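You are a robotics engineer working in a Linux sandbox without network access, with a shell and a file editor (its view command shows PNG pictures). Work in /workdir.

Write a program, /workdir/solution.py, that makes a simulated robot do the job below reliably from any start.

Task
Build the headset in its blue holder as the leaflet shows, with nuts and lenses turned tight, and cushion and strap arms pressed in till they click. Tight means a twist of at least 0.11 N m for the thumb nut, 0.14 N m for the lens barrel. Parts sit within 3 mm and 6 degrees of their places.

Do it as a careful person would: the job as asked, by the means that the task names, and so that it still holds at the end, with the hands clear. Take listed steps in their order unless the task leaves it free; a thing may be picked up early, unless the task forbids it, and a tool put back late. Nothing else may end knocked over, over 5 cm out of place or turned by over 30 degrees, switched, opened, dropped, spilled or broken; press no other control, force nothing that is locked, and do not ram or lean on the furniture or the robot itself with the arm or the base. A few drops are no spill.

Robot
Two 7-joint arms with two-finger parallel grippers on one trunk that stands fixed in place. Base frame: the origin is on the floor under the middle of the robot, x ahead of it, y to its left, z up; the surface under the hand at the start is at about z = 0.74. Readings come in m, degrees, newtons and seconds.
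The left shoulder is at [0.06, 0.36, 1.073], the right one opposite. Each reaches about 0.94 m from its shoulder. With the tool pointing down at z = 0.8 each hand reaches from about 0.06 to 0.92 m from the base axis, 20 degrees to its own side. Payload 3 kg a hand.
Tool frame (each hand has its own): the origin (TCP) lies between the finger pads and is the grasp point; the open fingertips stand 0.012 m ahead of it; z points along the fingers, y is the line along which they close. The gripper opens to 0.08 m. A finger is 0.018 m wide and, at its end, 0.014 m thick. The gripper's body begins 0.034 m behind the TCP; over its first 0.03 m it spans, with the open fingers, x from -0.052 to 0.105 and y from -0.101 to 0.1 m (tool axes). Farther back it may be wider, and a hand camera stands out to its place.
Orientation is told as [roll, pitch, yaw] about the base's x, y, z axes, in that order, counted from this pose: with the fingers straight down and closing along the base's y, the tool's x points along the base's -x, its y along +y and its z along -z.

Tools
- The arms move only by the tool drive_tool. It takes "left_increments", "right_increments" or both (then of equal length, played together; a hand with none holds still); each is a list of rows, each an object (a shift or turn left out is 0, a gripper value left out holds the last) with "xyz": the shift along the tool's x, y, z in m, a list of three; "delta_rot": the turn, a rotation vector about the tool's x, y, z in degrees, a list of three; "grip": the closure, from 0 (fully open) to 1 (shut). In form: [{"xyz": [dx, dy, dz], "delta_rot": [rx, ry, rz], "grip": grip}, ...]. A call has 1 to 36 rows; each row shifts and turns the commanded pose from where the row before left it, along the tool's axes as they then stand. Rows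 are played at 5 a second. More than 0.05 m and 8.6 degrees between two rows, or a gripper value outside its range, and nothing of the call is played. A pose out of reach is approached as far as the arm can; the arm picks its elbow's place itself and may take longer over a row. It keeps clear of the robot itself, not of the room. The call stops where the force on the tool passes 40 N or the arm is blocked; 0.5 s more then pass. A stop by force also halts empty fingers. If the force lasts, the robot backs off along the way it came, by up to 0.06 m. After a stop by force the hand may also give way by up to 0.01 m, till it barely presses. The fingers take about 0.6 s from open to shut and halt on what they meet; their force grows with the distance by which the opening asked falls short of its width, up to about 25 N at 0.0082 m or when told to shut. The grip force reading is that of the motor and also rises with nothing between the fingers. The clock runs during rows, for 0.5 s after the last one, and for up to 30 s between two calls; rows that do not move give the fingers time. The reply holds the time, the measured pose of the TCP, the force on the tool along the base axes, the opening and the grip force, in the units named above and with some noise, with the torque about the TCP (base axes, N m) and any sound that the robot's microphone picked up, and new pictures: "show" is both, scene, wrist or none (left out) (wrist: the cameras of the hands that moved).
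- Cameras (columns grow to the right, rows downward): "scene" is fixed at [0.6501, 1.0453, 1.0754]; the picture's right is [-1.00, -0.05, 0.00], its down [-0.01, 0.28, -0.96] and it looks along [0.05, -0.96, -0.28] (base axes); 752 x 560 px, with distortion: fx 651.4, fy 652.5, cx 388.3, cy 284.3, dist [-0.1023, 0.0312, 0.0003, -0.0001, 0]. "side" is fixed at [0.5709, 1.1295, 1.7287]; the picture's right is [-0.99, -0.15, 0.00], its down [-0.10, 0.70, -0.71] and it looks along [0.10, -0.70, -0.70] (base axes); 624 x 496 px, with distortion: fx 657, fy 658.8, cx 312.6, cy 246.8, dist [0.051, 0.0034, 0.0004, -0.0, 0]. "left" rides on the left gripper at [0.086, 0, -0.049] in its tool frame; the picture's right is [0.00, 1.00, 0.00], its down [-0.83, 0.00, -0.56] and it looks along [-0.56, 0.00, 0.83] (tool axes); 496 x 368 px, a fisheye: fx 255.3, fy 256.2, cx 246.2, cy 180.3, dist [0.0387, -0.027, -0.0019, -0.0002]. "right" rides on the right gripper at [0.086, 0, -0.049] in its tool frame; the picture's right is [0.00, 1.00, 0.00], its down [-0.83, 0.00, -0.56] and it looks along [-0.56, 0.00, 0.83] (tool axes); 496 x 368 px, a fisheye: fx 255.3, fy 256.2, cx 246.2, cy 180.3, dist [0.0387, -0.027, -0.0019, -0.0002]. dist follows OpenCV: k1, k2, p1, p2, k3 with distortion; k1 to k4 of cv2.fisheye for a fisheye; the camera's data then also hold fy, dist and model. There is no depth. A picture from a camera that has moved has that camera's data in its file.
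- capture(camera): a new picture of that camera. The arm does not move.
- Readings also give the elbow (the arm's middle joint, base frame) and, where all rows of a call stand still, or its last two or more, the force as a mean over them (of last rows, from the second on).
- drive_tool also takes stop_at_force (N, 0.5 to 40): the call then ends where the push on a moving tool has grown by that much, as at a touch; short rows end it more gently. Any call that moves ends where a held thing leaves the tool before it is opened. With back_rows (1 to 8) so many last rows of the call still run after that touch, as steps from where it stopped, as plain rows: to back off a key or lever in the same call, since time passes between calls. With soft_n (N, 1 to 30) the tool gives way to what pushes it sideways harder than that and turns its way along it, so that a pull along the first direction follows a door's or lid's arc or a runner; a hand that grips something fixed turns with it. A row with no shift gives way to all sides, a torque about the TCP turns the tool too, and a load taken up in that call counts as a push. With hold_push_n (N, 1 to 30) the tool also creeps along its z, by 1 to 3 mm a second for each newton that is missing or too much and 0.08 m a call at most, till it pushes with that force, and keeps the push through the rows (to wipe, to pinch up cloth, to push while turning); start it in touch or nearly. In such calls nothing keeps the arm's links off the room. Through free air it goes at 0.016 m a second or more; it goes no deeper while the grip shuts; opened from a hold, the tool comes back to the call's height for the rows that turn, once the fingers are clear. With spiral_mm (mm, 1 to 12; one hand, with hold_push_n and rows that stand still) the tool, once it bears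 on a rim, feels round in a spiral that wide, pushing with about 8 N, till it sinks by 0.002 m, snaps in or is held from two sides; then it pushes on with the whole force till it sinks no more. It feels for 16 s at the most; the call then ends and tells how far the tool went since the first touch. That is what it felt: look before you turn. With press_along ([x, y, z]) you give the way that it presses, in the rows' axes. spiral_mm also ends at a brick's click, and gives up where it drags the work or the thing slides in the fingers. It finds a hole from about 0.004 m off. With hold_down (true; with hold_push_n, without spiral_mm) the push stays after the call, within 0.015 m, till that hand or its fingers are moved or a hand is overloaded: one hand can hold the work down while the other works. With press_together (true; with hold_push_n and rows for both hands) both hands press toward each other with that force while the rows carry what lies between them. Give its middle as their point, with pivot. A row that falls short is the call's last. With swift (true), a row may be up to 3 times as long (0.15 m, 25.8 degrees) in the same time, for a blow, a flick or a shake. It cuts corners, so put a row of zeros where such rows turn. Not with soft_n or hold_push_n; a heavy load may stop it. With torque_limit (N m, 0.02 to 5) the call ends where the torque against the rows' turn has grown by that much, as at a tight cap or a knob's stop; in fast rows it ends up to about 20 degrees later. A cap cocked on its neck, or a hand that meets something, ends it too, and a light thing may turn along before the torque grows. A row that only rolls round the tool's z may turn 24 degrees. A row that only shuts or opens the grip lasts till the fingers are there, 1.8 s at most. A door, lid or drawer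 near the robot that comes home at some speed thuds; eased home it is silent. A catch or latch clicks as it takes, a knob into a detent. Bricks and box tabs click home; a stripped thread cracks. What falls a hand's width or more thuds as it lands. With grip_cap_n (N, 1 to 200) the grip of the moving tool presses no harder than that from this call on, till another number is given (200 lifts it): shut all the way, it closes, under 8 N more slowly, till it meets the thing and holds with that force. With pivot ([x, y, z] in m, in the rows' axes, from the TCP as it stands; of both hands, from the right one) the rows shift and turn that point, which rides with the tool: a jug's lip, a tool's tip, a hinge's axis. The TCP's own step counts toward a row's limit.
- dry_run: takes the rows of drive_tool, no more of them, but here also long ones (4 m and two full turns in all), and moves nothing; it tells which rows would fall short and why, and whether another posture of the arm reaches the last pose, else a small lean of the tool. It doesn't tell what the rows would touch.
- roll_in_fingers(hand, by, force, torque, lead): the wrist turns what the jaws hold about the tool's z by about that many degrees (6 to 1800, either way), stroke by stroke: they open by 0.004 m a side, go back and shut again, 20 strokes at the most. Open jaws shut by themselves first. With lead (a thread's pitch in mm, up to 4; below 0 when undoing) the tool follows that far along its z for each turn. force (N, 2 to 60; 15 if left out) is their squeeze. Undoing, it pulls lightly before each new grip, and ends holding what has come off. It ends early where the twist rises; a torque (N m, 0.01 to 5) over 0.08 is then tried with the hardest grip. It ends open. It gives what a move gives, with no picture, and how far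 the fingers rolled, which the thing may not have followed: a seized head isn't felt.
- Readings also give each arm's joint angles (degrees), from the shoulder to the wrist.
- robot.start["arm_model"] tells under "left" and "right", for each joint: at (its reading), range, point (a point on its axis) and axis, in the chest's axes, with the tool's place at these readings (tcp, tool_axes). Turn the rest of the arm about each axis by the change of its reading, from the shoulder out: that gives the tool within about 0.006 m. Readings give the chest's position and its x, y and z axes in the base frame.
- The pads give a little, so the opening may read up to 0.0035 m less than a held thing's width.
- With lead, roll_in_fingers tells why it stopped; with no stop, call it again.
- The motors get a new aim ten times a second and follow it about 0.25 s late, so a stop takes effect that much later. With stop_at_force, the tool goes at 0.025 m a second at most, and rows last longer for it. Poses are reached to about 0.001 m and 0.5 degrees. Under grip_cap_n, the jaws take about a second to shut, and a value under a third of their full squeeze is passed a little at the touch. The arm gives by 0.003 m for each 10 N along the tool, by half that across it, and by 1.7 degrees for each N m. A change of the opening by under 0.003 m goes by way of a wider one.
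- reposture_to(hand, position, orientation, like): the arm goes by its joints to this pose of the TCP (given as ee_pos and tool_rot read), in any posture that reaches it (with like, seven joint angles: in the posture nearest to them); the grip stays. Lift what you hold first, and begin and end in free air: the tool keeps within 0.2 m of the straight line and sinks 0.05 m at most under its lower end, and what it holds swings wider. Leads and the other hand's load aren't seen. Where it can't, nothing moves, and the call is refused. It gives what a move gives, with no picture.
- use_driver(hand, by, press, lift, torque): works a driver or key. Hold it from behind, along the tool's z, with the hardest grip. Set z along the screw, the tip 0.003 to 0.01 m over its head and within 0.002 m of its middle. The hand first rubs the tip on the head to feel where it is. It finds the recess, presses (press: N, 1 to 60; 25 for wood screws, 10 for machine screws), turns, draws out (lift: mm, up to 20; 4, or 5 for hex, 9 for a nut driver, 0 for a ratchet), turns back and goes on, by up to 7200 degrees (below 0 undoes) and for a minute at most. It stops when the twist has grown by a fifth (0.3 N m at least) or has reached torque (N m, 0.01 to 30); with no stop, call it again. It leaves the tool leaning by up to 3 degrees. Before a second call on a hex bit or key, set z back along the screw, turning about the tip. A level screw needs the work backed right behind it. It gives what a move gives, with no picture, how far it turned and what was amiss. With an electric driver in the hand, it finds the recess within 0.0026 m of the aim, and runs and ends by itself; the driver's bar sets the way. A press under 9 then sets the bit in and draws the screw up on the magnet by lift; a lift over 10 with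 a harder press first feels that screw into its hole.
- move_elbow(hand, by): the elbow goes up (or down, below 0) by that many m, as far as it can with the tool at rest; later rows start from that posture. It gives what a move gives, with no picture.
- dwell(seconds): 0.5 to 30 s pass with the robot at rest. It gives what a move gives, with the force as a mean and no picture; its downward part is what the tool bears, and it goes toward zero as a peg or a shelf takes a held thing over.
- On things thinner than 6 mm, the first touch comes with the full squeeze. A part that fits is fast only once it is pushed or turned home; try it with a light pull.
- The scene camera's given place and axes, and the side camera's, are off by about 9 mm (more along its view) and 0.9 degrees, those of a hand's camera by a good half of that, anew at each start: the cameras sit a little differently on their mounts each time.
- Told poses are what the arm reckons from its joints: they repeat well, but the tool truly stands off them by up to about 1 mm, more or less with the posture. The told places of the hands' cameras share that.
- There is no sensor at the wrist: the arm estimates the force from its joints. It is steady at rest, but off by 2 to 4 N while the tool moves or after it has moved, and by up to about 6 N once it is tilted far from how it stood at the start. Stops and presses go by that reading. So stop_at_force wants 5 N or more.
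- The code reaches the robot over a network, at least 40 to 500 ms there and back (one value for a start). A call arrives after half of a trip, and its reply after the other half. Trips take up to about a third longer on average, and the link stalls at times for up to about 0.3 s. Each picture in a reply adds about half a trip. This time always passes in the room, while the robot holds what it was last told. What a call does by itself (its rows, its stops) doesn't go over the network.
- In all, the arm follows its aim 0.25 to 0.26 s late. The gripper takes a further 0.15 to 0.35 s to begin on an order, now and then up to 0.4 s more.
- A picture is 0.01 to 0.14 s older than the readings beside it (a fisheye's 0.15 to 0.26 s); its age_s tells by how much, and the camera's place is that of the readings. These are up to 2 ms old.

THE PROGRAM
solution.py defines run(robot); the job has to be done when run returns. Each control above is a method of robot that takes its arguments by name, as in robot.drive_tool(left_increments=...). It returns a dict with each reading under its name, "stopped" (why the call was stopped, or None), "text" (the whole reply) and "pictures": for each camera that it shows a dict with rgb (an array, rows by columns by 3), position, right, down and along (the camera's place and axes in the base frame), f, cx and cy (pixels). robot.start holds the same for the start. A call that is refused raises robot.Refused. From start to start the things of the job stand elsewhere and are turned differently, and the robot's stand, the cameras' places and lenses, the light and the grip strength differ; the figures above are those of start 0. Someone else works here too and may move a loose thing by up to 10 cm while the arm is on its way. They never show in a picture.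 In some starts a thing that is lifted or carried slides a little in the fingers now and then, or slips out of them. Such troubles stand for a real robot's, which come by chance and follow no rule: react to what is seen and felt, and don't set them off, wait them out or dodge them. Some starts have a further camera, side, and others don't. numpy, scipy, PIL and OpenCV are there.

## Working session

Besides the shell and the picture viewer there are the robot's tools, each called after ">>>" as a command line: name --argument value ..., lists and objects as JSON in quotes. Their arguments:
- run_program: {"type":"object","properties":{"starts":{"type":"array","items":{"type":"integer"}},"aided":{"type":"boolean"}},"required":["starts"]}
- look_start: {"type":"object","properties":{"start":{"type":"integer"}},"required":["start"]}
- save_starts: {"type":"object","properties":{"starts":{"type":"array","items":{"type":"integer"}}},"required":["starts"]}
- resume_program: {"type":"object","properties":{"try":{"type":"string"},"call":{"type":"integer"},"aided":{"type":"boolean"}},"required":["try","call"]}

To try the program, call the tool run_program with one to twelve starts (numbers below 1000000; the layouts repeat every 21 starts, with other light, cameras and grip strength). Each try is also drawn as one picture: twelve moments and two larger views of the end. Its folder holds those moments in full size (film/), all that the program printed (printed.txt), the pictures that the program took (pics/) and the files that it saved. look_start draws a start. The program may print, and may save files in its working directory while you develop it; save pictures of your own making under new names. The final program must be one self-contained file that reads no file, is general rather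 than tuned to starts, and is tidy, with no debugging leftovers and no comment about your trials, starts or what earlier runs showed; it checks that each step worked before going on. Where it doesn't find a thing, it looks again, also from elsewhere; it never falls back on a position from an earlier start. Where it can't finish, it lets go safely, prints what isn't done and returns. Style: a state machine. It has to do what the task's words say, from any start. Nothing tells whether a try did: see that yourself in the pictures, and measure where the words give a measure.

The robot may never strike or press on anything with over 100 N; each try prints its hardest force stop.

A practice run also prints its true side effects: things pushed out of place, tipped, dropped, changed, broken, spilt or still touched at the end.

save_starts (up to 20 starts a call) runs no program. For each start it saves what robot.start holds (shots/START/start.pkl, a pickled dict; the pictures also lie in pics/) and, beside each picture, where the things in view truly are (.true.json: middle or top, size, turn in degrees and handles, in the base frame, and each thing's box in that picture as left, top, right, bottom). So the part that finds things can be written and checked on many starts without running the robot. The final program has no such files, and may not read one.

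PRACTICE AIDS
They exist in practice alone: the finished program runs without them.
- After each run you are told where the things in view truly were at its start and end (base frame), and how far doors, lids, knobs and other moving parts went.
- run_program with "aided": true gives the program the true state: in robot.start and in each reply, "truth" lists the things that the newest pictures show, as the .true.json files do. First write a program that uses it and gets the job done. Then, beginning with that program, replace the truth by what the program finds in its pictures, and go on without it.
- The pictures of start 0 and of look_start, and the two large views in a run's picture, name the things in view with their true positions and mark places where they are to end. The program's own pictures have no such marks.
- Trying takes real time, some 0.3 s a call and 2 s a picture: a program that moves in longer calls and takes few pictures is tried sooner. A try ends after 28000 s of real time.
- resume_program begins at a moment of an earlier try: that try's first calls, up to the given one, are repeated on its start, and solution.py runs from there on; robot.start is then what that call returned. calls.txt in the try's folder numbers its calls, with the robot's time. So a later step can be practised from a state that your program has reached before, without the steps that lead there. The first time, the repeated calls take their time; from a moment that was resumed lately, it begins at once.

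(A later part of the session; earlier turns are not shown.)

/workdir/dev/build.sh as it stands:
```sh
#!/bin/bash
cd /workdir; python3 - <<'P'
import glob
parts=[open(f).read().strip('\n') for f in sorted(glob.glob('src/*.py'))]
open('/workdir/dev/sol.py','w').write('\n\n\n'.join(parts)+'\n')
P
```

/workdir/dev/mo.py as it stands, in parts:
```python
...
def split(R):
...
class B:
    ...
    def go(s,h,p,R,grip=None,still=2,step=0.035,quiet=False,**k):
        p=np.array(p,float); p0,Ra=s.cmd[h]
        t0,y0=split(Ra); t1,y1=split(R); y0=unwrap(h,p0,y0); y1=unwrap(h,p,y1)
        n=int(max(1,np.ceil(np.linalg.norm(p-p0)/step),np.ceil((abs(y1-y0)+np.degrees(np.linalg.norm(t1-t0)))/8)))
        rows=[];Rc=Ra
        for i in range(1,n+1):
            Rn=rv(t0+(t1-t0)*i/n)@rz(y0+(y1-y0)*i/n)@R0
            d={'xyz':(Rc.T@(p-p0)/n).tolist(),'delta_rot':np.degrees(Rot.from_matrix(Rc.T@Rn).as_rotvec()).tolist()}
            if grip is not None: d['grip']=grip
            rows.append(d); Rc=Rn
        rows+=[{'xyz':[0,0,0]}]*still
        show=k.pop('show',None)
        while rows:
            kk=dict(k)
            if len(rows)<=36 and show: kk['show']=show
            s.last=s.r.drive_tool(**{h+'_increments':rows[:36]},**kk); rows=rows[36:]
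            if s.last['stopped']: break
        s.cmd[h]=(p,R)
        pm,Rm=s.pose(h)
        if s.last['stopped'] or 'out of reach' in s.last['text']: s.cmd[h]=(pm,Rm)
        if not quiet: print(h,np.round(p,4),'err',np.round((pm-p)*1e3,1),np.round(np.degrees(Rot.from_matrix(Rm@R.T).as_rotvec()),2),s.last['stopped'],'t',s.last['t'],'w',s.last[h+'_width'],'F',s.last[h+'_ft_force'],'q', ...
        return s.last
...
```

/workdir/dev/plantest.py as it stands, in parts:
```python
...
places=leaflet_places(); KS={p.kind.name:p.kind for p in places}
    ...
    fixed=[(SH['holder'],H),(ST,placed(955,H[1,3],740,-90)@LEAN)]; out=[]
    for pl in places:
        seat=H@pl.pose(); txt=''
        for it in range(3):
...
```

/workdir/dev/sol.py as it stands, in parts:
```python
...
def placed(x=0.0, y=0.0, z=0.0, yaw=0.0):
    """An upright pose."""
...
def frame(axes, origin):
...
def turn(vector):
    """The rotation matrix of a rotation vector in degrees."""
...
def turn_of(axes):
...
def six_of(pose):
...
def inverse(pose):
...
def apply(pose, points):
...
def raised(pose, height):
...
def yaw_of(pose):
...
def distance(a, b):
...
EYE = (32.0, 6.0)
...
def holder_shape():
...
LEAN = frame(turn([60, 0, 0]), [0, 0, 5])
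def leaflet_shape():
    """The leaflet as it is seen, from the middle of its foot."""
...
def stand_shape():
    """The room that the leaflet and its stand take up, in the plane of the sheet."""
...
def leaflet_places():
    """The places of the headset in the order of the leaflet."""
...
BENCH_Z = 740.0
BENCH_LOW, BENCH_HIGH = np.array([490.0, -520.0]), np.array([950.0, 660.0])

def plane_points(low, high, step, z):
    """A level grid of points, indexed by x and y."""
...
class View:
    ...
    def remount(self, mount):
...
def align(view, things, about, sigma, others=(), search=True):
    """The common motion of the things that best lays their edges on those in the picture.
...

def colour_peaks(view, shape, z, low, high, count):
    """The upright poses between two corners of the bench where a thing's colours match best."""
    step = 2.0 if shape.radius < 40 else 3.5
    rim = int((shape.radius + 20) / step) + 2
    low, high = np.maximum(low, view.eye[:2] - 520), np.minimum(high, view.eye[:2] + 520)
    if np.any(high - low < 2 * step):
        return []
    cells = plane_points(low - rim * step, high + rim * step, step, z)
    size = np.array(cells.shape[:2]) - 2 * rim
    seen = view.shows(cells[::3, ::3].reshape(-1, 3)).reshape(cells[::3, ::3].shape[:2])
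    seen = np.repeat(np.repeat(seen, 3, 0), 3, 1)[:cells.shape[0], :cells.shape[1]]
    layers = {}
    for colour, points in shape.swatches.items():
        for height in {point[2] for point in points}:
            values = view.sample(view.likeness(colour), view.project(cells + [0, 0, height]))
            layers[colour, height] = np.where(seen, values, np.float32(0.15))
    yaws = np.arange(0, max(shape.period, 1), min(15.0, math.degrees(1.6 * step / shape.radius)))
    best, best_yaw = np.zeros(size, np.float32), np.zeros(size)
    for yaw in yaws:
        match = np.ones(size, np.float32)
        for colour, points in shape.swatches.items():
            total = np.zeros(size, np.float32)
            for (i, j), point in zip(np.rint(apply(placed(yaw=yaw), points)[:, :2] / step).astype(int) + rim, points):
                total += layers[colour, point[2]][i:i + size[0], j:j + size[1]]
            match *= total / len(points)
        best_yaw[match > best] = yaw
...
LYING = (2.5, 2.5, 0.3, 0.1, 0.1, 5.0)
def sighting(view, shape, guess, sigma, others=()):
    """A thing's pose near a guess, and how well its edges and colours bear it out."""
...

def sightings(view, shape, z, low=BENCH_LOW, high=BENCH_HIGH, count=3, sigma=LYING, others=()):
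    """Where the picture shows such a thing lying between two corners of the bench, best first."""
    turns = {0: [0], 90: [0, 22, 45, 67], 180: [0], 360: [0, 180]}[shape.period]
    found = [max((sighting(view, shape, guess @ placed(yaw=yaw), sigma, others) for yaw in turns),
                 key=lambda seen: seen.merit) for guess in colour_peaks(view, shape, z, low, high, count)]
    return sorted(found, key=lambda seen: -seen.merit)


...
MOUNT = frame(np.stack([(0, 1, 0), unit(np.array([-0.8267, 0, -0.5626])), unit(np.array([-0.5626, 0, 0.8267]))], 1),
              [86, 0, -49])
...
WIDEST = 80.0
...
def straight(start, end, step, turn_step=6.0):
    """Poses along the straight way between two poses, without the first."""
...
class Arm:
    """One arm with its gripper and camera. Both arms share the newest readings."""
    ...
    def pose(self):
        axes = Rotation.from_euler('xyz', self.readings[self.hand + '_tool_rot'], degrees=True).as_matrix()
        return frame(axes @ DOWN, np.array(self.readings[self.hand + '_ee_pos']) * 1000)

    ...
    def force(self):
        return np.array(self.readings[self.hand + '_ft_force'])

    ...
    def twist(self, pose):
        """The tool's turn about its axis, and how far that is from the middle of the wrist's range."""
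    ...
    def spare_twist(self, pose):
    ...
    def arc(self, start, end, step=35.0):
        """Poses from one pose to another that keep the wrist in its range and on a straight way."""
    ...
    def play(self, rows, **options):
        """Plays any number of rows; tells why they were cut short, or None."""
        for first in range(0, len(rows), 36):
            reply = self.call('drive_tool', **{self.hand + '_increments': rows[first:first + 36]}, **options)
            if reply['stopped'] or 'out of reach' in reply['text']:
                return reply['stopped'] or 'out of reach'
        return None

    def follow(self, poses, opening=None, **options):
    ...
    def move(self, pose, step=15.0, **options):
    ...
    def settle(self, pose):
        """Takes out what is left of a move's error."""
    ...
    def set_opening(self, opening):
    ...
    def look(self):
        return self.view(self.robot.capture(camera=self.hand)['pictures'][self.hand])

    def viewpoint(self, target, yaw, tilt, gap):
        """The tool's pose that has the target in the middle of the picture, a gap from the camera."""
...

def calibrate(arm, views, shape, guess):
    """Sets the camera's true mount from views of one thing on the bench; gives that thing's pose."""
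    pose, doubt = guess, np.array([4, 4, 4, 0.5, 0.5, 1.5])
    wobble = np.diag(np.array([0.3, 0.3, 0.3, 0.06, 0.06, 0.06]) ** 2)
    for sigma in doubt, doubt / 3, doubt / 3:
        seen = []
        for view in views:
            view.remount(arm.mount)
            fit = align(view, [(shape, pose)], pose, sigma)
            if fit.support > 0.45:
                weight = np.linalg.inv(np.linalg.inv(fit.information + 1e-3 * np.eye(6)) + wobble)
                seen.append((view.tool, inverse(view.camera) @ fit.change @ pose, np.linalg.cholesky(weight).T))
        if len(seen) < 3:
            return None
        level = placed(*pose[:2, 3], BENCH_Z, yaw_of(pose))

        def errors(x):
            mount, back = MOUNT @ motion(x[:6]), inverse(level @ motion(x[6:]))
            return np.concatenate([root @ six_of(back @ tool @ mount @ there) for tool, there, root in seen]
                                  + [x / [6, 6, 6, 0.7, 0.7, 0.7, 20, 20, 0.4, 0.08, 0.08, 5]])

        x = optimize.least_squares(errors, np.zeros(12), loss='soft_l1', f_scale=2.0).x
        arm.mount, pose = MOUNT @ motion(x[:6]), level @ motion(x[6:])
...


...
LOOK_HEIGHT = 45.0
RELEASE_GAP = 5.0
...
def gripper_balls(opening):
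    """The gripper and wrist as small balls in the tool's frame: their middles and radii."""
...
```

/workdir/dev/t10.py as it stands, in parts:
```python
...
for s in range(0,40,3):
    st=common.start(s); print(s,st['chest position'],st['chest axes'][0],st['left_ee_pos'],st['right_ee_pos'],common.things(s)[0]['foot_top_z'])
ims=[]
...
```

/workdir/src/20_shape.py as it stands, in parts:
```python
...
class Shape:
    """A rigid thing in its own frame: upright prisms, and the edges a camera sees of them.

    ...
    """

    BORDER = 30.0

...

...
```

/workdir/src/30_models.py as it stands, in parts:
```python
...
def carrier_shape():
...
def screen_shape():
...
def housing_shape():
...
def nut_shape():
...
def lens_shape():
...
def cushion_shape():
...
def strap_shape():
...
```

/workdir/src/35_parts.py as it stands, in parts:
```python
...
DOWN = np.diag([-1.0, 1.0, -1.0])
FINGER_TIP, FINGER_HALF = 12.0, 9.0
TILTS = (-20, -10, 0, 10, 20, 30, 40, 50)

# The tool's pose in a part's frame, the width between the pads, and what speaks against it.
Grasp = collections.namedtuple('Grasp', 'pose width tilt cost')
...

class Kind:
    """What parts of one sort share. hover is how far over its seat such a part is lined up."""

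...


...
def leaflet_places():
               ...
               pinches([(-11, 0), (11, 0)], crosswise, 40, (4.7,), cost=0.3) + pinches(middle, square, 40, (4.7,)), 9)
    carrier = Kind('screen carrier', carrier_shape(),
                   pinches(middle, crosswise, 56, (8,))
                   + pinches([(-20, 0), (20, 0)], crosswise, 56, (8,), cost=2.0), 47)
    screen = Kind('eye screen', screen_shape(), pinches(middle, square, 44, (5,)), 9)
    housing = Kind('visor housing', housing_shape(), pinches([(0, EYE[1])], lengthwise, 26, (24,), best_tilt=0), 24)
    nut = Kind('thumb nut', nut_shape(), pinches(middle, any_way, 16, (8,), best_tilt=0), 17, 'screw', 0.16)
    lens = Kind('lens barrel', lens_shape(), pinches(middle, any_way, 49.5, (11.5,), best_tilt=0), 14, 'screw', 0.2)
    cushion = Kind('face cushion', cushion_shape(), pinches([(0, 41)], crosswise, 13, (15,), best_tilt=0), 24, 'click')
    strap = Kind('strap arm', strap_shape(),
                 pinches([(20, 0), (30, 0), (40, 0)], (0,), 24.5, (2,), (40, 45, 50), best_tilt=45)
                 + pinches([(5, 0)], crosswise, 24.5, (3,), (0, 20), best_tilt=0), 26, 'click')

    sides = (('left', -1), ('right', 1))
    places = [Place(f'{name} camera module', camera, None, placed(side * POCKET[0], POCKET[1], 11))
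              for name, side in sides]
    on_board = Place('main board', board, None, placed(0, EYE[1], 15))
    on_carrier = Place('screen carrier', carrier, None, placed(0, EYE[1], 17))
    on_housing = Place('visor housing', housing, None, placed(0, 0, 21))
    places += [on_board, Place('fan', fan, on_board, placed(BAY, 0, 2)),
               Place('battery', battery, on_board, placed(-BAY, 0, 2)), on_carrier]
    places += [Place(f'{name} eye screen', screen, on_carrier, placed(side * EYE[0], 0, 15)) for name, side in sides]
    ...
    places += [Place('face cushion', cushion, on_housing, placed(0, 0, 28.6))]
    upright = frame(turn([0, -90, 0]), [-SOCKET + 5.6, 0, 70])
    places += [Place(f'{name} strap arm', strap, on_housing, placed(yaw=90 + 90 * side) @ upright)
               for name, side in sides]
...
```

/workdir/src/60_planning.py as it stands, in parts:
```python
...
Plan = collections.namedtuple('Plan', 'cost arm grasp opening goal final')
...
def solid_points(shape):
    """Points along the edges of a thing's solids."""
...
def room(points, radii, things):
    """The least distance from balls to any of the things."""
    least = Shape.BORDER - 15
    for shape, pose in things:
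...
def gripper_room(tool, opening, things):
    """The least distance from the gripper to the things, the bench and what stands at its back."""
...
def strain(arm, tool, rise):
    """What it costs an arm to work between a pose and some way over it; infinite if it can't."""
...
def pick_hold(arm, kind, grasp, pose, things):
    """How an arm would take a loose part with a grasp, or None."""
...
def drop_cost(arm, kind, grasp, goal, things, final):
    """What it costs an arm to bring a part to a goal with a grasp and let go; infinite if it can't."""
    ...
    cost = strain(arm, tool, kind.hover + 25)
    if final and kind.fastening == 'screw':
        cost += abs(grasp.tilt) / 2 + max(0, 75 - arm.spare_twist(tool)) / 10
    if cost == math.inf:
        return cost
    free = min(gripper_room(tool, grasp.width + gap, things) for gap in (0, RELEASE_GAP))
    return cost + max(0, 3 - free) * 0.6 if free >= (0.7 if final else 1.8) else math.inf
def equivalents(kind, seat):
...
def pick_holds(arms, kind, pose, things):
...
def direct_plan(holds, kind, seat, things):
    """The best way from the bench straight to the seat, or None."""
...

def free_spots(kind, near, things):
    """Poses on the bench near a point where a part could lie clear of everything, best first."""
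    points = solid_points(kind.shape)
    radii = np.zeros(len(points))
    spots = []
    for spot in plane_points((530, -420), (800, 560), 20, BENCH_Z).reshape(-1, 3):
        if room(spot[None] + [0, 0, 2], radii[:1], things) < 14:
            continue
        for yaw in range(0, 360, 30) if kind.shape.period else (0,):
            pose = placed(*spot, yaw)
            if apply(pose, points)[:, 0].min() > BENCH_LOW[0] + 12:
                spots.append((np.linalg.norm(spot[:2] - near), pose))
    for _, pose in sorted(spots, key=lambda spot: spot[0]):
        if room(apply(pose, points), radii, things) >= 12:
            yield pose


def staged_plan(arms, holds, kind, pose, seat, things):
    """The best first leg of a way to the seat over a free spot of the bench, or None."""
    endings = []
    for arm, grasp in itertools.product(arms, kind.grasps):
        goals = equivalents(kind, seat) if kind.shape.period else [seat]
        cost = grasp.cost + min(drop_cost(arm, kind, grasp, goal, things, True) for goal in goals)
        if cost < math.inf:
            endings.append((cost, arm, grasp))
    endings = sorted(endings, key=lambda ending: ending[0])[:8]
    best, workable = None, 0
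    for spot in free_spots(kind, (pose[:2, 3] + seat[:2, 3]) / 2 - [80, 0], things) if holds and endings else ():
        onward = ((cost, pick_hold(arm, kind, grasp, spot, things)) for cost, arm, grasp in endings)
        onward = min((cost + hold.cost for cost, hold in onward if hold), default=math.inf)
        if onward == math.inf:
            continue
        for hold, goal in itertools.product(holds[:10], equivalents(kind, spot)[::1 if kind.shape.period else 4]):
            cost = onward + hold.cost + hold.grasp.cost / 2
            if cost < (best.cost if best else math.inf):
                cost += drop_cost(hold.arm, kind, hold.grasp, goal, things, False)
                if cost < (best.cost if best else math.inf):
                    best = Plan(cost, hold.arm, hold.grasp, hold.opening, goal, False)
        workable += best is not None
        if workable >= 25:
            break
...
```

```bash
cd /workdir && python3 - <<'E'
p='src/35_parts.py'; s=open(p).read()
i=s.index("# The tool's pose in a part"); j=s.index('class Kind')
s=s[:i]+'''# The tool's pose in a part's frame, the width between the pads, what speaks against the grasp,
# and whether it is firm enough to fit the part with or only serves to move it.
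Grasp = collections.namedtuple('Grasp', 'pose width tilt cost firm')


def pinches(spots, yaws, width, floors, tilts=TILTS, best_tilt=15, cost=0.0, firm=True):
    """Grasps across a part at each spot, closing direction, fingertip height and lean of the tool."""
    grasps = []
    for (u, v), yaw, floor, tilt in itertools.product(spots, yaws, floors, tilts):
        c, s = math.cos(math.radians(tilt)), math.sin(math.radians(tilt))
        tool = frame(turn([0, tilt, 0]) @ DOWN, [3 * s, 0, floor + FINGER_TIP * c + FINGER_HALF * abs(s)])
        extra = abs(tilt - best_tilt) / 30 + 0.15 * (floor - floors[0])
        grasps.append(Grasp(placed(u, v, 0, yaw) @ tool, width, tilt, cost + extra, firm))
    return grasps


'''+s[j:]
i=s.index("    carrier = Kind("); j=s.index("    sides = (")
s=s[:i]+'''    carrier = Kind('screen carrier', carrier_shape(),
                   pinches(middle, crosswise, 56, (8,))
                   + pinches([(-20, 0), (20, 0)], crosswise, 56, (8,), cost=2.0, firm=False)
                   + pinches(middle, lengthwise, 19, (15.8,), cost=5.0, firm=False), 47)
    screen = Kind('eye screen', screen_shape(), pinches(middle, square, 44, (5,)), 9)
    housing = Kind('visor housing', housing_shape(),
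                   pinches([(0, EYE[1])], lengthwise, 26, (24,), best_tilt=0)
                   + pinches([(0, 46.5)], crosswise, 3, (27.5,), best_tilt=0, cost=5.0, firm=False)
                   + pinches([(-98, 0), (98, 0)], lengthwise, 18, (27.5,), best_tilt=0, cost=6.0, firm=False), 24)
    upright = (0, 20, 30, 40, 50)
    nut = Kind('thumb nut', nut_shape(), pinches(middle, any_way, 16, (8,), upright, 0), 17, 'screw', 0.16)
    lens = Kind('lens barrel', lens_shape(), pinches(middle, any_way, 49.5, (11.5,), upright, 0), 14, 'screw', 0.2)
    cushion = Kind('face cushion', cushion_shape(),
                   pinches([(0, 41)], crosswise, 13, (15, 20), best_tilt=0)
                   + pinches([(-85, 0), (85, 0)], lengthwise, 13, (35,), best_tilt=0, cost=2.0), 24, 'click')
    strap = Kind('strap arm', strap_shape(),
                 pinches([(20, 0), (30, 0), (40, 0)], (0,), 24.5, (2,), (40, 45, 50), best_tilt=45)
                 + pinches([(5, 0), (-12, 0), (22, 0)], crosswise, 24.5, (3, 7.5), (0, 20), 0, firm=False), 26, 'click')

'''+s[j:]
s=s.replace("    upright = frame(turn([0, -90, 0])","    standing = frame(turn([0, -90, 0])").replace("* side) @ upright)","* side) @ standing)")
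open(p,'w').write(s)
p='src/20_shape.py'; s=open(p).read()
s=s.replace("BORDER = 30.0","BORDER = 40.0"); open(p,'w').write(s)
p='src/60_planning.py'; s=open(p).read()
s=s.replace("least = Shape.BORDER - 15","least = Shape.BORDER - radii.max()")
s=s.replace('''    if cost == math.inf:
        return cost
''','''    if cost == math.inf or final and not grasp.firm:
        return math.inf
''')
i=s.index('def free_spots')
s=s[:i]+'''def free_spots(kind, near, things):
    """Poses on the bench where a part could lie clear of everything, the nearest to a point first."""
    points = solid_points(kind.shape)
    radii = np.zeros(len(points))
    spots = plane_points((530, -460), (800, 600), 20, BENCH_Z).reshape(-1, 3)
    for spot in spots[np.argsort(np.linalg.norm(spots[:, :2] - near, axis=1))]:
        if room(spot[None] + [0, 0, 2], radii[:1], things) < 32:
            continue
        for yaw in range(0, 360, 30) if kind.shape.period else (0,):
            pose = placed(*spot, yaw)
            there = apply(pose, points)
            if there[:, 0].min() > BENCH_LOW[0] + 12 and room(there, radii, things) >= 24:
                yield pose


def staged_plan(arms, holds, kind, pose, seat, things, later):
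    """The best first leg of a way to the seat over a free spot of the bench, or None.

    later are the things as they will be when the part's turn comes.
    """
    endings = []
    for arm, grasp in itertools.product(arms, kind.grasps):
        goals = equivalents(kind, seat) if kind.shape.period else [seat]
        cost = grasp.cost + min(drop_cost(arm, kind, grasp, goal, later, True) for goal in goals)
        if cost < math.inf:
            endings.append((cost, arm, grasp))
    endings = sorted(endings, key=lambda ending: ending[0])[:10]
    best, workable = None, 0
    spots = free_spots(kind, (pose[:2, 3] + seat[:2, 3]) / 2 - [80, 0], things)
    for spot in itertools.islice(spots, 400 if holds and endings else 0):
        onward = math.inf
        for cost, arm, grasp in endings:
            hold = pick_hold(arm, kind, grasp, spot, later) if cost < onward else None
            onward = min(onward, cost + hold.cost) if hold else onward
        if onward == math.inf:
            continue
        for hold, goal in itertools.product(holds[:12], equivalents(kind, spot)[::1 if kind.shape.period else 4]):
            cost = onward + hold.cost + hold.grasp.cost / 2
            if cost < (best.cost if best else math.inf):
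                cost += drop_cost(hold.arm, kind, hold.grasp, goal, things, False)
                if cost < (best.cost if best else math.inf):
                    best = Plan(cost, hold.arm, hold.grasp, hold.opening, goal, False)
        workable += best is not None
        if workable >= 25:
            break
    return best


def plan_move(arms, kind, pose, seat, things):
    """How to move a loose part toward its seat, or None if no hand can."""
    holds = pick_holds(arms, kind, pose, things)
    direct = direct_plan(holds, kind, seat, things)
    if direct and direct.cost < 3.5:
        return direct
    staged = staged_plan(arms, holds, kind, pose, seat, things, things)
    return staged if staged and (not direct or staged.cost + 2 < direct.cost) else direct


def within_grasp(arms, kind, pose, things):
    """Whether some hand can take a part without strain."""
    holds = (pick_hold(arm, kind, grasp, pose, things) for grasp in kind.grasps for arm in arms)
    return any(hold and hold.cost < 3 for hold in holds)
'''
s=s.replace('''    if final and kind.fastening == 'screw':
        cost += abs(grasp.tilt) / 2 + max(0, 75 - arm.spare_twist(tool)) / 10
''','''    if final and kind.fastening == 'screw':
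        cost = 2 * cost + abs(grasp.tilt) / 2 + max(0, 75 - arm.spare_twist(tool)) / 10
''')
open(p,'w').write(s)
p='dev/plantest.py'; s=open(p).read()
s=s.replace('''    for pl in places:
        seat''','''    for l in loose:
        n=max(i for i,p in enumerate(places) if p.kind is l[0]); oth=[(k.shape,p) for k,p in loose if p is not l[1]]; A=[(p.kind.shape,H@p.pose()) for p in places[:n]]
        if A and not within_grasp(arms,l[0],l[1],fixed+A) and gripper_room(l[1]@frame(DOWN,[0,0,20]),100,fixed+A)<1e9 and np.linalg.norm(l[1][:2,3]-H[:2,3])<230:
            hs=pick_holds(arms,l[0],l[1],fixed+oth); P=staged_plan(arms,hs,l[0],l[1],H@places[n].pose(),fixed+oth,fixed+oth+A)
            out.append('[%s %s]'%(l[0].name.split()[-1][:3],'%s%d/%.0f'%(P.arm.hand[0].upper(),P.grasp.tilt,P.cost) if P else 'NONE'))
            if P: l[1]=P.goal
    for pl in places:
        seat''')
open(p,'w').write(s)
E
dev/build.sh; cd dev; export OMP_NUM_THREADS=1 OPENBLAS_NUM_THREADS=1; (python3 plantest.py 0 1 2 3 4 5 6 7 8 9 10 > /tmp/p1 2>&1 &  python3 plantest.py 11 12 13 14 15 16 17 18 19 20 > /tmp/p2 2>&1; wait); cat /tmp/p1 /tmp/p2 | sed 's/mod:L20\/2 //g'
```

```text
0 y100 [nut L30/2] [arm NONE] mod:L30/1 mod:L30/1 boa:L0/1 fan:L0/2 bat:L20/2 car:L10/0 scr:L10/1 scr:L20/3 hou:R30/1 nut:L0/0 nut:L0/0 bar:R0/0>L0/0 bar:R0/0>L0/0 cus:L-10/2 arm:L45/2 arm:NONE 17s
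1 y0 [arm NONE] mod:L30/1 mod:L30/1 boa:L10/0 fan:R-20/3 bat:L-10/2 car:L50/5>L-20/1 scr:L-10/2 scr:L-10/4 hou:R0/3>R-10/0 nut:L0/0 nut:R0/0 bar:L0/3 bar:R0/1 cus:R0/2 arm:L45/1 arm:NONE 18s
2 y50 [arm R0/2] mod:L30/1 mod:L30/1 boa:L10/0 fan:R-20/3 bat:L0/2 car:L30/3>L0/1 scr:L10/1 scr:L40/4 hou:R0/4>R20/1 nut:L0/0 nut:R0/0 bar:L0/0 bar:L0/2 cus:R0/2 arm:L0/1>L45/1 arm:R45/1 21s
3 y-50 [arm L0/1] mod:L30/1 mod:L20/1 boa:L20/1 fan:R-10/2 bat:L-20/3 car:L40/5>R-10/1 scr:L-20/2 scr:L30/3>R10/1 hou:R-10/1 nut:R0/0>L0/0 nut:R0/0 bar:R0/2 bar:R0/0 cus:R0/2 arm:L45/1 arm:R45/1 30s
4 y-50 [scr L30/3] [arm R0/1] mod:L30/1 mod:L30/1 boa:L10/2 fan:R10/2 bat:L-20/3 car:L-10/5>R-20/2 scr:R-10/2 scr:L20/2>R10/1 hou:R-20/1 nut:L0/0 nut:R0/0 bar:R0/2 bar:R0/0 cus:R0/2 arm:L45/1 arm:R45/1 24s
5 y0 [arm L20/1] mod:L30/1 mod:L30/1 boa:L10/0 fan:L10/2>R-10/2 bat:L-10/2 car:L-20/1 scr:L-10/2 scr:L40/6>R-10/2 hou:R-10/0 nut:R0/0>L0/0 nut:R20/4>R0/0 bar:L0/1 bar:R0/1 cus:R0/2 arm:L45/1 arm:L0/1>R45/1 25s
6 y50 [arm R0/1] mod:L30/1 mod:L30/1 boa:L10/0 fan:L0/3 bat:L0/2 car:L-20/1 scr:L10/1 scr:L-10/2 hou:R-20/1 nut:R0/0>L0/0 nut:R0/0 bar:L0/0 bar:L0/2 cus:R0/2 arm:L45/2 arm:R45/1 24s
7 y50 [bar R40/5] [arm L0/1] mod:L30/1 mod:L30/1 boa:L10/0 fan:L0/3 bat:L20/2>L0/2 car:L0/1 scr:L10/1 scr:L-10/2 hou:R0/4>R20/1 nut:R0/0>L0/0 nut:R40/1>R0/0 bar:L0/0 bar:R0/2>L0/2 cus:L0/2 arm:L45/1 arm:L0/1>R45/1 34s
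8 y100 [arm L0/1] mod:L30/1 mod:L30/1 boa:L10/0 fan:L0/2 bat:L20/2 car:L50/4>L10/0 scr:L10/1 scr:L0/2 hou:R10/0>L0/0 nut:L0/0 nut:R0/0>L0/0 bar:L0/0 bar:L0/0 cus:R-10/2 arm:L45/1 arm:R40/2 19s
9 y50 [arm L0/1] mod:L30/1 mod:L-20/2 boa:L10/0 fan:R-20/3 bat:L0/2 car:L0/1 scr:L10/1 scr:L30/4 hou:R-10/1>R20/1 nut:L0/0 nut:R0/1 bar:L0/0 bar:R0/2>L0/2 cus:R0/2 arm:L45/1 arm:R40/3 20s
10 y-50 [arm L0/1] mod:L30/1 mod:L30/1 boa:L10/3 fan:L10/2>R0/2 bat:L-20/3 car:L-20/2>R-20/1 scr:R-10/2 scr:L10/2>R10/2 hou:R30/3>R0/0 nut:R0/0>L0/0 nut:R0/0 bar:R0/2 bar:R0/0 cus:R0/2 arm:L45/1 arm:R45/1 28s
11 y0 [nut R30/2] [arm L0/1] mod:L30/1 mod:L30/1 boa:L20/0 fan:L10/3>R-20/3 bat:L-10/2 car:L20/1>L-20/1 scr:L-10/2 scr:R-10/2 hou:R-10/3>R-10/0 nut:L0/0 nut:R0/0 bar:R0/1>L0/1 bar:R0/1 cus:R0/2 arm:L45/1 arm:R45/1 29s
12 y-50 [arm L0/1] mod:L30/1 mod:L40/4 boa:L20/0 fan:L10/2>R0/2 bat:L-20/3 car:L30/2>R-20/2 scr:L-20/2 scr:L10/2>R10/1 hou:R10/3>R0/0 nut:L0/0 nut:R0/0 bar:R0/2 bar:R0/0 cus:R0/2 arm:L45/1 arm:R45/1 29s
13 y50 mod:L30/1 mod:L30/1 boa:L10/0 fan:L0/3 bat:L0/2 car:L20/3>L0/1 scr:L10/1 scr:L-10/2 hou:R-20/4>R-20/1 nut:L0/0 nut:R0/0 bar:L0/0 bar:L0/2 cus:R0/2 arm:L0/1>L45/1 arm:L0/1>R45/1 22s
14 y-50 [mod L-20/6] [arm NONE] mod:L30/1 mod:L30/1 boa:L20/0 fan:L10/2>R0/2 bat:L-20/3 car:L-20/3 scr:L-20/2 scr:L10/2>R10/1 hou:R-20/1 nut:R0/0>L0/0 nut:R0/0 bar:R0/2 bar:R0/0 cus:R0/2 arm:L0/1>L45/1 arm:NONE 28s
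15 y50 [arm NONE] mod:L30/1 mod:L30/1 boa:L10/0 fan:L30/5 bat:L0/2 car:L-20/4>L0/1 scr:L10/1 scr:L-10/2 hou:R20/1 nut:R0/0>L0/0 nut:R0/0 bar:L0/0 bar:L0/2 cus:R0/2 arm:L40/2 arm:NONE 19s
16 y150 [arm L0/1] mod:L30/1 mod:L30/1 boa:L10/1 fan:L10/2 bat:L20/3 car:L40/2>L10/0 scr:L10/1 scr:L10/1 hou:R40/3 nut:L0/0 nut:L0/0 bar:L0/0 bar:L0/2 cus:L-10/2 arm:L45/1 arm:L0/1>R45/1 13s
17 y50 [arm L0/1] mod:L30/1 mod:L30/1 boa:L10/0 fan:L0/3 bat:L0/2 car:L20/3>L0/1 scr:L10/1 scr:L-10/2 hou:R20/1 nut:L0/0 nut:R0/0 bar:L0/0 bar:R0/2>L0/2 cus:R0/2 arm:L45/1 arm:R40/1 25s
18 y100 [scr L30/3] [arm NONE] mod:L30/1 boa:L10/0 fan:L0/2 bat:L20/2 car:L20/3>L10/0 scr:L10/1 scr:L0/2 hou:R30/1 nut:L0/0 nut:R0/0>L0/0 bar:L0/0 bar:L0/0 cus:L-10/2 arm:L45/1 arm:NONE 13s
19 y-50 [arm L0/1] mod:L30/1 mod:L30/1 boa:L20/1 fan:R0/2 bat:L-20/3 car:L-20/5>R0/1 scr:R-10/2 scr:L10/2>R10/1 hou:R40/1 nut:L0/0 nut:R0/0 bar:R0/2 bar:R0/0 cus:R0/2 arm:L45/3 arm:R45/1 22s
20 y0 [bat L30/6] mod:L30/1 mod:L30/1 boa:L-10/1 fan:L10/2>R-10/2 bat:L-10/2 car:L-20/4>L-20/1 scr:L-10/2 scr:R-20/2 hou:R-20/1 nut:L0/0 nut:R0/0 bar:L0/1 bar:R0/1 cus:R0/2 arm:L45/1 arm:R45/1 13s
```

```bash
cd /workdir && python3 - <<'E'
p='src/35_parts.py'; s=open(p).read()
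s=s.replace('''24.5, (3, 7.5), (0, 20), 0, firm=False), 26, 'click')''','''24.5, (3, 7.5), (0, 20), 0, firm=False)
                 + pinches([(-30, 0), (37, 0), (50, 0)], crosswise, 24.5, (3, 7.5), (0, 20), 0, 1.5, False),
                 26, 'click')''')
open(p,'w').write(s)
p='src/40_vision.py'; s=open(p).read()
s=s.replace("def colour_peaks(view, shape, z, low, high, count):","def colour_peaks(view, shape, z, low, high, count, yaws):")
s=s.replace("    yaws = np.arange(0, max(shape.period, 1), min(15.0, math.degrees(1.6 * step / shape.radius)))\n","    yaws = np.arange(*yaws or (0, max(shape.period, 1)), min(15.0, math.degrees(1.6 * step / shape.radius)))\n")
s=s.replace("def sightings(view, shape, z, low=BENCH_LOW, high=BENCH_HIGH, count=3, sigma=LYING, others=()):","def sightings(view, shape, z, low=BENCH_LOW, high=BENCH_HIGH, count=3, sigma=LYING, others=(), yaws=None):")
s=s.replace("    turns = {0: [0], 90","    turns = [0] if yaws else {0: [0], 90").replace("low, high, count)]","low, high, count, yaws)]")
s=s.replace("np.array([950.0, 660.0])","np.array([980.0, 660.0])")
open(p,'w').write(s)
E
cat > src/70_job.py <<'E'
# ---------------------------------------------------------------- the job

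FOUND = 0.3
TOUCH = 8.0
TRIES = 8
FACING_ROBOT = (-120, -60)
OUTLOOKS = {'left': [(640, 460), (840, 400), (600, 170)], 'right': [(630, -370), (850, -300), (590, -110)]}


class Stuck(Exception):
    """The job can't go on."""


class Part:
    """A part that isn't fitted yet, and where it was last seen."""

    def __init__(self, kind):
        self.kind, self.pose = kind, None


class Job:
    """The state machine: each state is a method that returns the next state."""

    def __init__(self, robot):
        readings = dict(robot.start)
        self.arms = [Arm(robot, hand, readings) for hand in ('left', 'right')]
        self.places = leaflet_places()
        self.loose = [Part(place.kind) for place in self.places]
        self.holder_shape, self.leaflet_shape, self.stand_shape = holder_shape(), leaflet_shape(), stand_shape()
        self.holder = self.stand = None
        self.views = [arm.view(readings['pictures'][arm.hand]) for arm in self.arms if arm.hand in readings['pictures']]
        self.place = self.part = self.plan = self.held = None
        self.tries = collections.Counter()

    # What is where.

    def assembly(self, upto=None):
        """The holder with the parts fitted so far, or with those that come before a place."""
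        places = self.places[:self.places.index(upto)] if upto else [p for p in self.places if p.filled is not None]
        return [(self.holder_shape, self.holder)] + [(p.kind.shape, self.holder @ p.pose()) for p in places]

    def things(self, without=None, upto=None):
        things = [(part.kind.shape, part.pose) for part in self.loose if part is not without and part.pose is not None]
        if self.stand is not None:
            things.append((self.stand_shape, self.stand))
        return things + (self.assembly(upto) if self.holder is not None else [])

    def note_parts(self, views, kinds):
        """Takes the best sightings in the views as the places of the loose parts of these kinds."""
        seen = []
        for kind in kinds:
            wanted, sure = sum(part.kind is kind for part in self.loose), []
            for view in views:
                if len(sure) < wanted:
                    found = sightings(view, kind.shape, BENCH_Z, count=wanted + 2)
                    seen += [(merit, kind, pose) for merit, pose in found if merit > FOUND]
                    for merit, pose in found:
                        if merit > 0.5 and all(distance(pose, other) > 14 for other in sure):
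                            sure.append(pose)
        for part in self.loose:
            if part.kind in kinds:
                part.pose = None
        for _, kind, pose in sorted(seen, key=lambda sight: -sight[0]):
            part = next((part for part in self.loose if part.kind is kind and part.pose is None), None)
            if part and room(apply(pose, [(0, 0, 3)]), np.zeros(1), self.things()) > 3:
                part.pose = placed(*pose[:2, 3], BENCH_Z, yaw_of(pose))

    # Getting about.

    def travel(self, arm, goal, opening=None):
        """Goes up, across and down to a pose, no higher than need be; tells why it stopped short, or None."""
        start, things = arm.pose, self.things(self.part if self.held is not None else None)
        points, radii = gripper_balls(round(max(arm.width, opening or 0)))
        if self.held is not None:
            load = apply(self.held, solid_points(self.part.kind.shape))
            points, radii = np.r_[points, load], np.r_[radii, np.zeros(len(load))]
        floor = BENCH_Z + (14 if self.held is not None or distance(start, goal) < 60 else 65)

        def clear(pose):
            there = apply(pose, points)
            return there[:, 2].min() > floor and room(there, radii, things) > 9

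        for level in min(start[2, 3], goal[2, 3]) + np.arange(0, 260, 10):
            up, over = (raised(pose, max(0, level - pose[2, 3])) for pose in (start, goal))
            if clear(up) and clear(over) and all(map(clear, arm.arc(up, over, 14))):
                break
        rise = straight(start, up, 18) + [up] if distance(start, up) > 0 else []
        sink = [over] + straight(over, goal, 18) if distance(over, goal) > 0 else []
        if opening is not None and abs(opening - arm.width) > 3 and rise:
            stopped = arm.follow(rise)
            return stopped or self.travel(arm, goal, opening)
        return arm.follow(rise + arm.arc(up, over) + sink + [goal], opening)

    def make_way(self, arm):
        """Sends the other arm to rest."""
        for other in self.arms:
            if other is not arm and distance(other.pose, other.rest) > 20:
                self.travel(other, other.rest)

    def look_at(self, arm, target, yaw, gap, tilts=(15, 0, -15, 30, -30)):
        """A view of a point from a side and a distance that the arm can manage, or None."""
        for farther, tilt in itertools.product((0, 60, 120), tilts):
            pose = arm.viewpoint(np.array(target, float), yaw, tilt, gap + farther)
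            if strain(arm, pose, 0) < 1 and gripper_room(pose, WIDEST, self.things()) > 20:
                self.make_way(arm)
                self.travel(arm, pose, WIDEST)
                return arm.look()
        return None

    def overlook(self, arm, yaw):
        views = (self.look_at(arm, (*spot, BENCH_Z), yaw, 300) for spot in OUTLOOKS[arm.hand])
        return [view for view in views if view]

    # The states.

    def find_holder(self):
        views = self.views
        for arm in self.arms + [None]:
            seen = [sight for view in views for sight in
                    sightings(view, self.holder_shape, BENCH_Z, count=1, sigma=(4, 4, 4, 0.5, 0.5, 3))]
            merit, pose = max(seen, key=lambda sight: sight.merit, default=(0, None))
            if merit > FOUND:
                self.holder = placed(*pose[:2, 3], BENCH_Z, yaw_of(pose))
                return self.survey
            views = self.overlook(arm, 0) if arm else []
        raise Stuck('the holder was not found')

    def survey(self):
        """Learns how each camera sits from views of the holder, and finds the parts and the leaflet."""
        wide, close = [], []
        for arm in self.arms[::-1]:
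            outlooks = self.overlook(arm, 0)
            views = [self.look_at(arm, self.holder[:3, 3], arm.side * yaw, 220) for yaw in (0, 50, -60, -120, -185)]
            views = [view for view in views if view]
            holder = calibrate(arm, views, self.holder_shape, self.holder)
            if holder is None:
                raise Stuck(f'the {arm.hand} camera does not show the holder well enough')
            self.holder = holder
            for view in outlooks:
                view.remount(arm.mount)
            wide, close = wide + outlooks, close + views
        self.views = []
        self.note_parts(wide + close, {part.kind: None for part in self.loose})
        return self.find_leaflet

    def find_leaflet(self):
        behind = self.holder @ placed(0, 190)
        low, high = behind[:2, 3] - [100, 250], behind[:2, 3] + [120, 250]
        for arm, yaw in itertools.product(self.arms, (0, 180)):
            view = self.look_at(arm, behind[:3, 3] + [0, 0, 50], yaw, 380, (-10, -25) if yaw == 0 else (50, 40))
            for merit, pose in sightings(view, self.leaflet_shape, BENCH_Z, low, high, 2, yaws=FACING_ROBOT)[:1] if view else ():
                if merit > FOUND:
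                    self.stand = pose @ LEAN
                    return self.choose
        self.stand = behind @ LEAN
        return self.choose

    def choose(self):
        """Settles which part moves next, and how."""
        self.place = next((place for place in self.places if place.filled is None), None)
        if self.place is None:
            return None
        self.tries[self.place.name] += 1
        if self.tries[self.place.name] > 3 * TRIES:
            raise Stuck(f'the {self.place.name} would not go in')
        for part in self.loose:
            if self.plan_ahead(part):
                return self.approach
        kind, seat = self.place.kind, self.holder @ self.place.pose()
        parts = [part for part in self.loose if part.kind is kind and part.pose is not None]
        if not parts:
            return self.search
        plans = [(plan_move(self.arms, kind, part.pose, seat, self.things(part)), part) for part in parts]
        plans = [(plan, part) for plan, part in plans if plan]
        if plans:
            self.plan, self.part = min(plans, key=lambda option: option[0].cost + 2 * (not option[0].final))
            return self.approach
        raise Stuck(f'no hand can take the {kind.name}')

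    def plan_ahead(self, part):
        """Plans to move a part away now if the growing headset would keep the hands from it."""
        if part.pose is None or part.kind is self.place.kind or distance(part.pose, self.holder) > 230:
            return False
        place = [place for place in self.places if place.kind is part.kind][-1]
        if within_grasp(self.arms, part.kind, part.pose, self.assembly(place)):
            return False
        things = self.things(part)
        holds = pick_holds(self.arms, part.kind, part.pose, things)
        self.part = part
        self.plan = staged_plan(self.arms, holds, part.kind, part.pose, self.holder @ place.pose(), things,
                                self.things(part, place))
        return self.plan is not None

    def search(self):
        """Looks over the whole bench for the parts that the next place needs."""
        for yaw, arm in itertools.product((0, 180), self.arms):
            self.note_parts(self.overlook(arm, yaw), [self.place.kind])
            if any(part.kind is self.place.kind and part.pose is not None for part in self.loose):
                return self.choose
        raise Stuck(f'the {self.place.kind.name} was not found')

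    def approach(self):
        """Brings the open hand over the part and looks whether it still lies there."""
        arm, part = self.plan.arm, self.part
        self.make_way(arm)
        self.travel(arm, raised(part.pose @ self.plan.grasp.pose, LOOK_HEIGHT), self.plan.opening)
        view, shape, was = arm.look(), part.kind.shape, part.pose
        merit, pose = sighting(view, shape, was, (1.5, 1.5, 0.3, 0.1, 0.1, 5), self.things(part))
        if merit < FOUND:
            part.pose = None
            view = self.look_at(arm, was[:3, 3], arm.twist(arm.pose)[0], 260) or view
            for merit, pose in sightings(view, shape, BENCH_Z, was[:2, 3] - 130, was[:2, 3] + 130):
                if merit > FOUND and room(apply(pose, [(0, 0, 3)]), np.zeros(1), self.things()) > 3:
                    part.pose = pose
                    break
            return self.choose
        part.pose = placed(*pose[:2, 3], BENCH_Z, yaw_of(pose))
        return self.pick if distance(was, pose) < 5 else self.choose

    def pick(self):
        """Takes the part and measures how it sits in the fingers."""
        arm, part, grasp = self.plan.arm, self.part, self.plan.grasp
        tool = part.pose @ grasp.pose
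        arm.move(raised(tool, 22))
        arm.settle(raised(tool, 22))
        stopped = arm.move(tool, 4, stop_at_force=TOUCH)
        if not stopped:
            arm.set_opening(0)
            merit, pose = sighting(arm.look(), part.kind.shape, part.pose, (0.8, 0.8, 0.15, 0.1, 0.1, 2), self.things(part))
            if -4 < arm.width - grasp.width < 2 and merit > 0.1:
                self.held = inverse(arm.pose) @ pose
                return self.carry if self.plan.final else self.set_down
            arm.set_opening(self.plan.opening)
        arm.move(raised(arm.pose, LOOK_HEIGHT))
        return self.choose

    def let_go(self):
        arm = self.plan.arm
        self.part.pose = arm.pose @ self.held
        self.held = None
        arm.set_opening(self.plan.grasp.width + RELEASE_GAP)

    def set_down(self):
        """Lays the part on the free spot."""
        arm = self.plan.arm
        tool = self.plan.goal @ inverse(self.held)
        self.travel(arm, raised(tool, 16))
        arm.move(raised(tool, -0.5), 3, stop_at_force=TOUCH)
        self.let_go()
        arm.move(raised(arm.pose, LOOK_HEIGHT))
        return self.choose

    def carry(self):
        arm = self.plan.arm
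        self.travel(arm, raised(self.plan.goal @ inverse(self.held), self.part.kind.hover + 2))
        return self.insert

    def sight_assembly(self, view, others):
        """Corrects the holder's pose to what this arm sees from here."""
        fit = align(view, self.assembly(), self.holder, (1, 1, 0.7, 0.08, 0.08, 0.15), others)
        if fit.support > 0.3:
            self.plan = self.plan._replace(goal=fit.change @ self.plan.goal)
            self.holder = fit.change @ self.holder

    def insert(self):
        """Lines the part up with its seat by sight and lowers it in."""
        arm, kind = self.plan.arm, self.part.kind
        view = arm.look()
        pose = view.tool @ self.held
        self.sight_assembly(view, [(kind.shape, pose)])
        about = frame(pose[:3, :3], view.tool[:3, 3])
        fit = align(view, [(kind.shape, pose)], about, (0.4, 0.4, 0.2, 0.4, 0.4, 0.3), self.assembly())
        self.held = inverse(view.tool) @ fit.change @ pose
        tool = self.plan.goal @ inverse(self.held)
        arm.settle(raised(tool, kind.hover))
        arm.move(raised(tool, -1.5), 2, stop_at_force=TOUCH)
        if kind.fastening:
            return getattr(self, kind.fastening)
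        self.let_go()
        return self.inspect

    def screw(self):
        raise Stuck('screw')

    def click(self):
        raise Stuck('click')

    def inspect(self):
        """Looks whether the part sits in its place."""
        arm, shape = self.plan.arm, self.part.kind.shape
        arm.move(raised(arm.pose, 40))
        view = arm.look()
        self.sight_assembly(view, [(shape, self.plan.goal)])
        fit = align(view, [(shape, self.plan.goal)], self.plan.goal, (0.5, 0.5, 0.5, 0.3, 0.3, 0.5), self.assembly())
        off = six_of(inverse(self.plan.goal) @ fit.change @ self.plan.goal)
        self.place.filled = self.place.pose()
        self.loose.remove(self.part)
        return self.choose

    def finish(self):
        for arm in self.arms:
            self.travel(arm, arm.rest)


def run(robot):
    job = Job(robot)
    state = job.find_holder
    try:
        while state:
            state = state()
    except Stuck as why:
        print('Stopped:', why)
    job.finish()
E
cat > dev/harness.py <<'E'
"""dev wrapper: logs calls and fits, checkpoints the job at each state, resumes"""
import sys,os,pickle,json,time,io,traceback,glob
sys.path.insert(0,'/workdir/dev')
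import numpy as np, sol
from sol import *
np.set_printoptions(suppress=True,linewidth=220,precision=2)
LOG=open('log.txt','w'); FITS=[]; REPLIES=[]
def log(*a): print(*a,file=LOG,flush=True)
def f(x,n=1): return '['+' '.join(('%.*f'%(n,v)) for v in np.ravel(x))+']'
class Wrap:
    def __init__(s,robot,n): s.r=robot; s.start=robot.start; s.n=n; s.job=None; s.hand='left'
    def __getattr__(s,name):
        def call(**k):
            s.n+=1
            try: r=getattr(s.r,name)(**k)
            except Exception as e: log('#%d'%s.n,name,'REFUSED',e); raise
            for p in r.get('pictures',{}).values(): p['n']=s.n
            h=k.get('hand') or k.get('camera') or ('left' if 'left_increments' in k else 'right')
            o={a:b for a,b in k.items() if 'increments' not in a and a not in('hand','camera')}
            extra=[l for l in r['text'].split('\n') if l.strip() and not l.startswith(('left_','right_','chest ','t:')) and 'allow a turn' not in l and 'pics/' not in l]
            if h+'_ee_pos' in r:
                ax=Rotation.from_euler('xyz',r[h+'_tool_rot'],degrees=True).as_matrix()@DOWN; T=frame(ax,np.array(r[h+'_ee_pos'])*1e3); j=s.job; rel=''
                if j is not None and j.held is not None and j.plan is not None: rel='part-goal '+f(np.r_[(inverse(j.holder)@T@j.held)[:3,3]-(inverse(j.holder)@j.plan.goal)[:3,3],turn_of(inverse(j.holder)@T@j.held@inverse(j.plan.goal)@j.holder)],2)
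                log('  #%d %.0fs'%(s.n,r['t']),h[0].upper(),name if name!='drive_tool' else '%dr'%len(k[h+'_increments']),o or '',f(T[:3,3]),rel or f(r[h+'_tool_rot']),'w%.1f'%(r[h+'_width']*1e3),'F',f(r[h+'_ft_force']),'T',f(r[h+'_torque'],2),'q4 %.0f q7 %.0f'%(r[h+'_joint angles'][3],r[h+'_joint angles'][6]),' | '.join(extra)[:400])
            elif name!='capture': log('  #%d'%s.n,name,' | '.join(extra)[:400])
            return r
        return call
def names(job):
    d={id(p.kind.shape):p.kind.name for p in job.places}; d.update({id(job.holder_shape):'holder',id(job.stand_shape):'stand',id(job.leaflet_shape):'leaflet'}); return d
def shapes(job):
    d={p.kind.name:p.kind.shape for p in job.places}; d.update(holder=job.holder_shape,stand=job.stand_shape,leaflet=job.leaflet_shape); return d
def save(job,state,n):
    class P(pickle.Pickler):
        def persistent_id(s,o):
            if isinstance(o,Kind): return ('kind',o.name)
            if isinstance(o,Place): return ('place',o.name)
            if isinstance(o,Arm): return ('arm',o.hand)
    os.makedirs('ck',exist_ok=True)
    d={k:v for k,v in vars(job).items() if k not in('arms','places','views') and not isinstance(v,Shape)}
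    P(open('ck/%d.pkl'%n,'wb')).dump((d,[p.filled for p in job.places],[a.mount for a in job.arms],state))
def load(job,path):
    class U(pickle.Unpickler):
        def persistent_load(s,i): return {'kind':{p.kind.name:p.kind for p in job.places},'place':{p.name:p for p in job.places},'arm':{a.hand:a for a in job.arms}}[i[0]][i[1]]
    d,fl,ms,state=U(open(path,'rb')).load(); vars(job).update(d)
    for p,x in zip(job.places,fl): p.filled=x
    for a,m in zip(job.arms,ms): a.mount=m
    return state
def main(robot,resume=None,until=None,patch=None):
    n=resume[1] if resume else 0
    w=Wrap(robot,n); w.start=dict(w.start); w.start.setdefault('pictures',{})
    if resume and 'left_ee_pos' not in w.start: w.start=dict(w.dwell(seconds=.5))
    job=Job(w); w.job=job; N=names(job); state='find_holder'
    if resume: state=load(job,'/workdir/runs/%s/ck/%d.pkl'%resume); log('resumed',resume,state)
    raw=sol.align
    def al(view,things,about,sigma,*a,**k):
        r=raw(view,things,about,sigma,*a,**k); st=[x.name for x in traceback.extract_stack()]
        if 'sightings' not in st and 'calibrate' not in st:
            log('     fit p%s'%view.picture.get('n'),N.get(id(things[0][0])),'sup %.2f n%d'%(r.support,r.count),f(six_of(inverse(about)@r.change@about),2))
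            FITS.append((view.picture.get('n'),view.tool,view.mount,view.width,[(N.get(id(s)),r.change@p) for s,p in things],[(N.get(id(s)),p) for s,p in (a[0] if a else k.get('others',()))]))
        return r
    sol.align=al
    if patch: patch(job,log)
    t0=time.time()
    try:
        while state:
            save(job,state,w.n); P=job.plan
            log('%s @%d'%(state.upper(),w.n),*([job.place.name,'<-',job.part.kind.name,P.arm.hand,'tilt',P.grasp.tilt,'final' if P.final else 'stage','cost %.1f'%P.cost,'open',P.opening,f(six_of(job.part.pose)[[0,1,5]])] if state=='approach' else []))
            if until and until(job,state): break
            was=state; state=getattr(job,state)(); state=state and state.__name__
            if was=='survey':
                log('  mounts',[f(six_of(inverse(MOUNT)@a.mount),2) for a in job.arms],'holder',f(six_of(job.holder),2)); log('  parts',[(p.kind.name.split()[-1],None if p.pose is None else f(np.r_[p.pose[:2,3],yaw_of(p.pose)],0)) for p in job.loose])
            if was=='find_leaflet': log('  leaflet',f(six_of(job.stand@inverse(LEAN))))
        else: job.finish()
    except Stuck as e: log('STUCK',e); print('STUCK',e)
    except Exception: log(traceback.format_exc()); print(traceback.format_exc()[-1500:])
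    finally: pickle.dump(FITS,open('fits.pkl','wb'))
    print('done',[p.name for p in job.places if p.filled is not None][-1:],'calls',w.n,'real %.0f'%(time.time()-t0))
E
cat > dev/try.sh <<'E'
#!/bin/bash
# try.sh 'resume' 'until expr' [patch module]
cd /workdir; dev/build.sh
cat > solution.py <<P
import sys; sys.path.insert(0,'/workdir/dev')
import harness
${3:+import $3}
def run(robot): harness.main(robot,resume=${1:-None},until=lambda job,state:${2:-False},patch=${3:+$3.patch or }None)
P
E
chmod +x dev/try.sh; dev/try.sh None "job.places[1].filled is not None"; cd dev; python3 -c "import sol"
```

```text
(no output)
```

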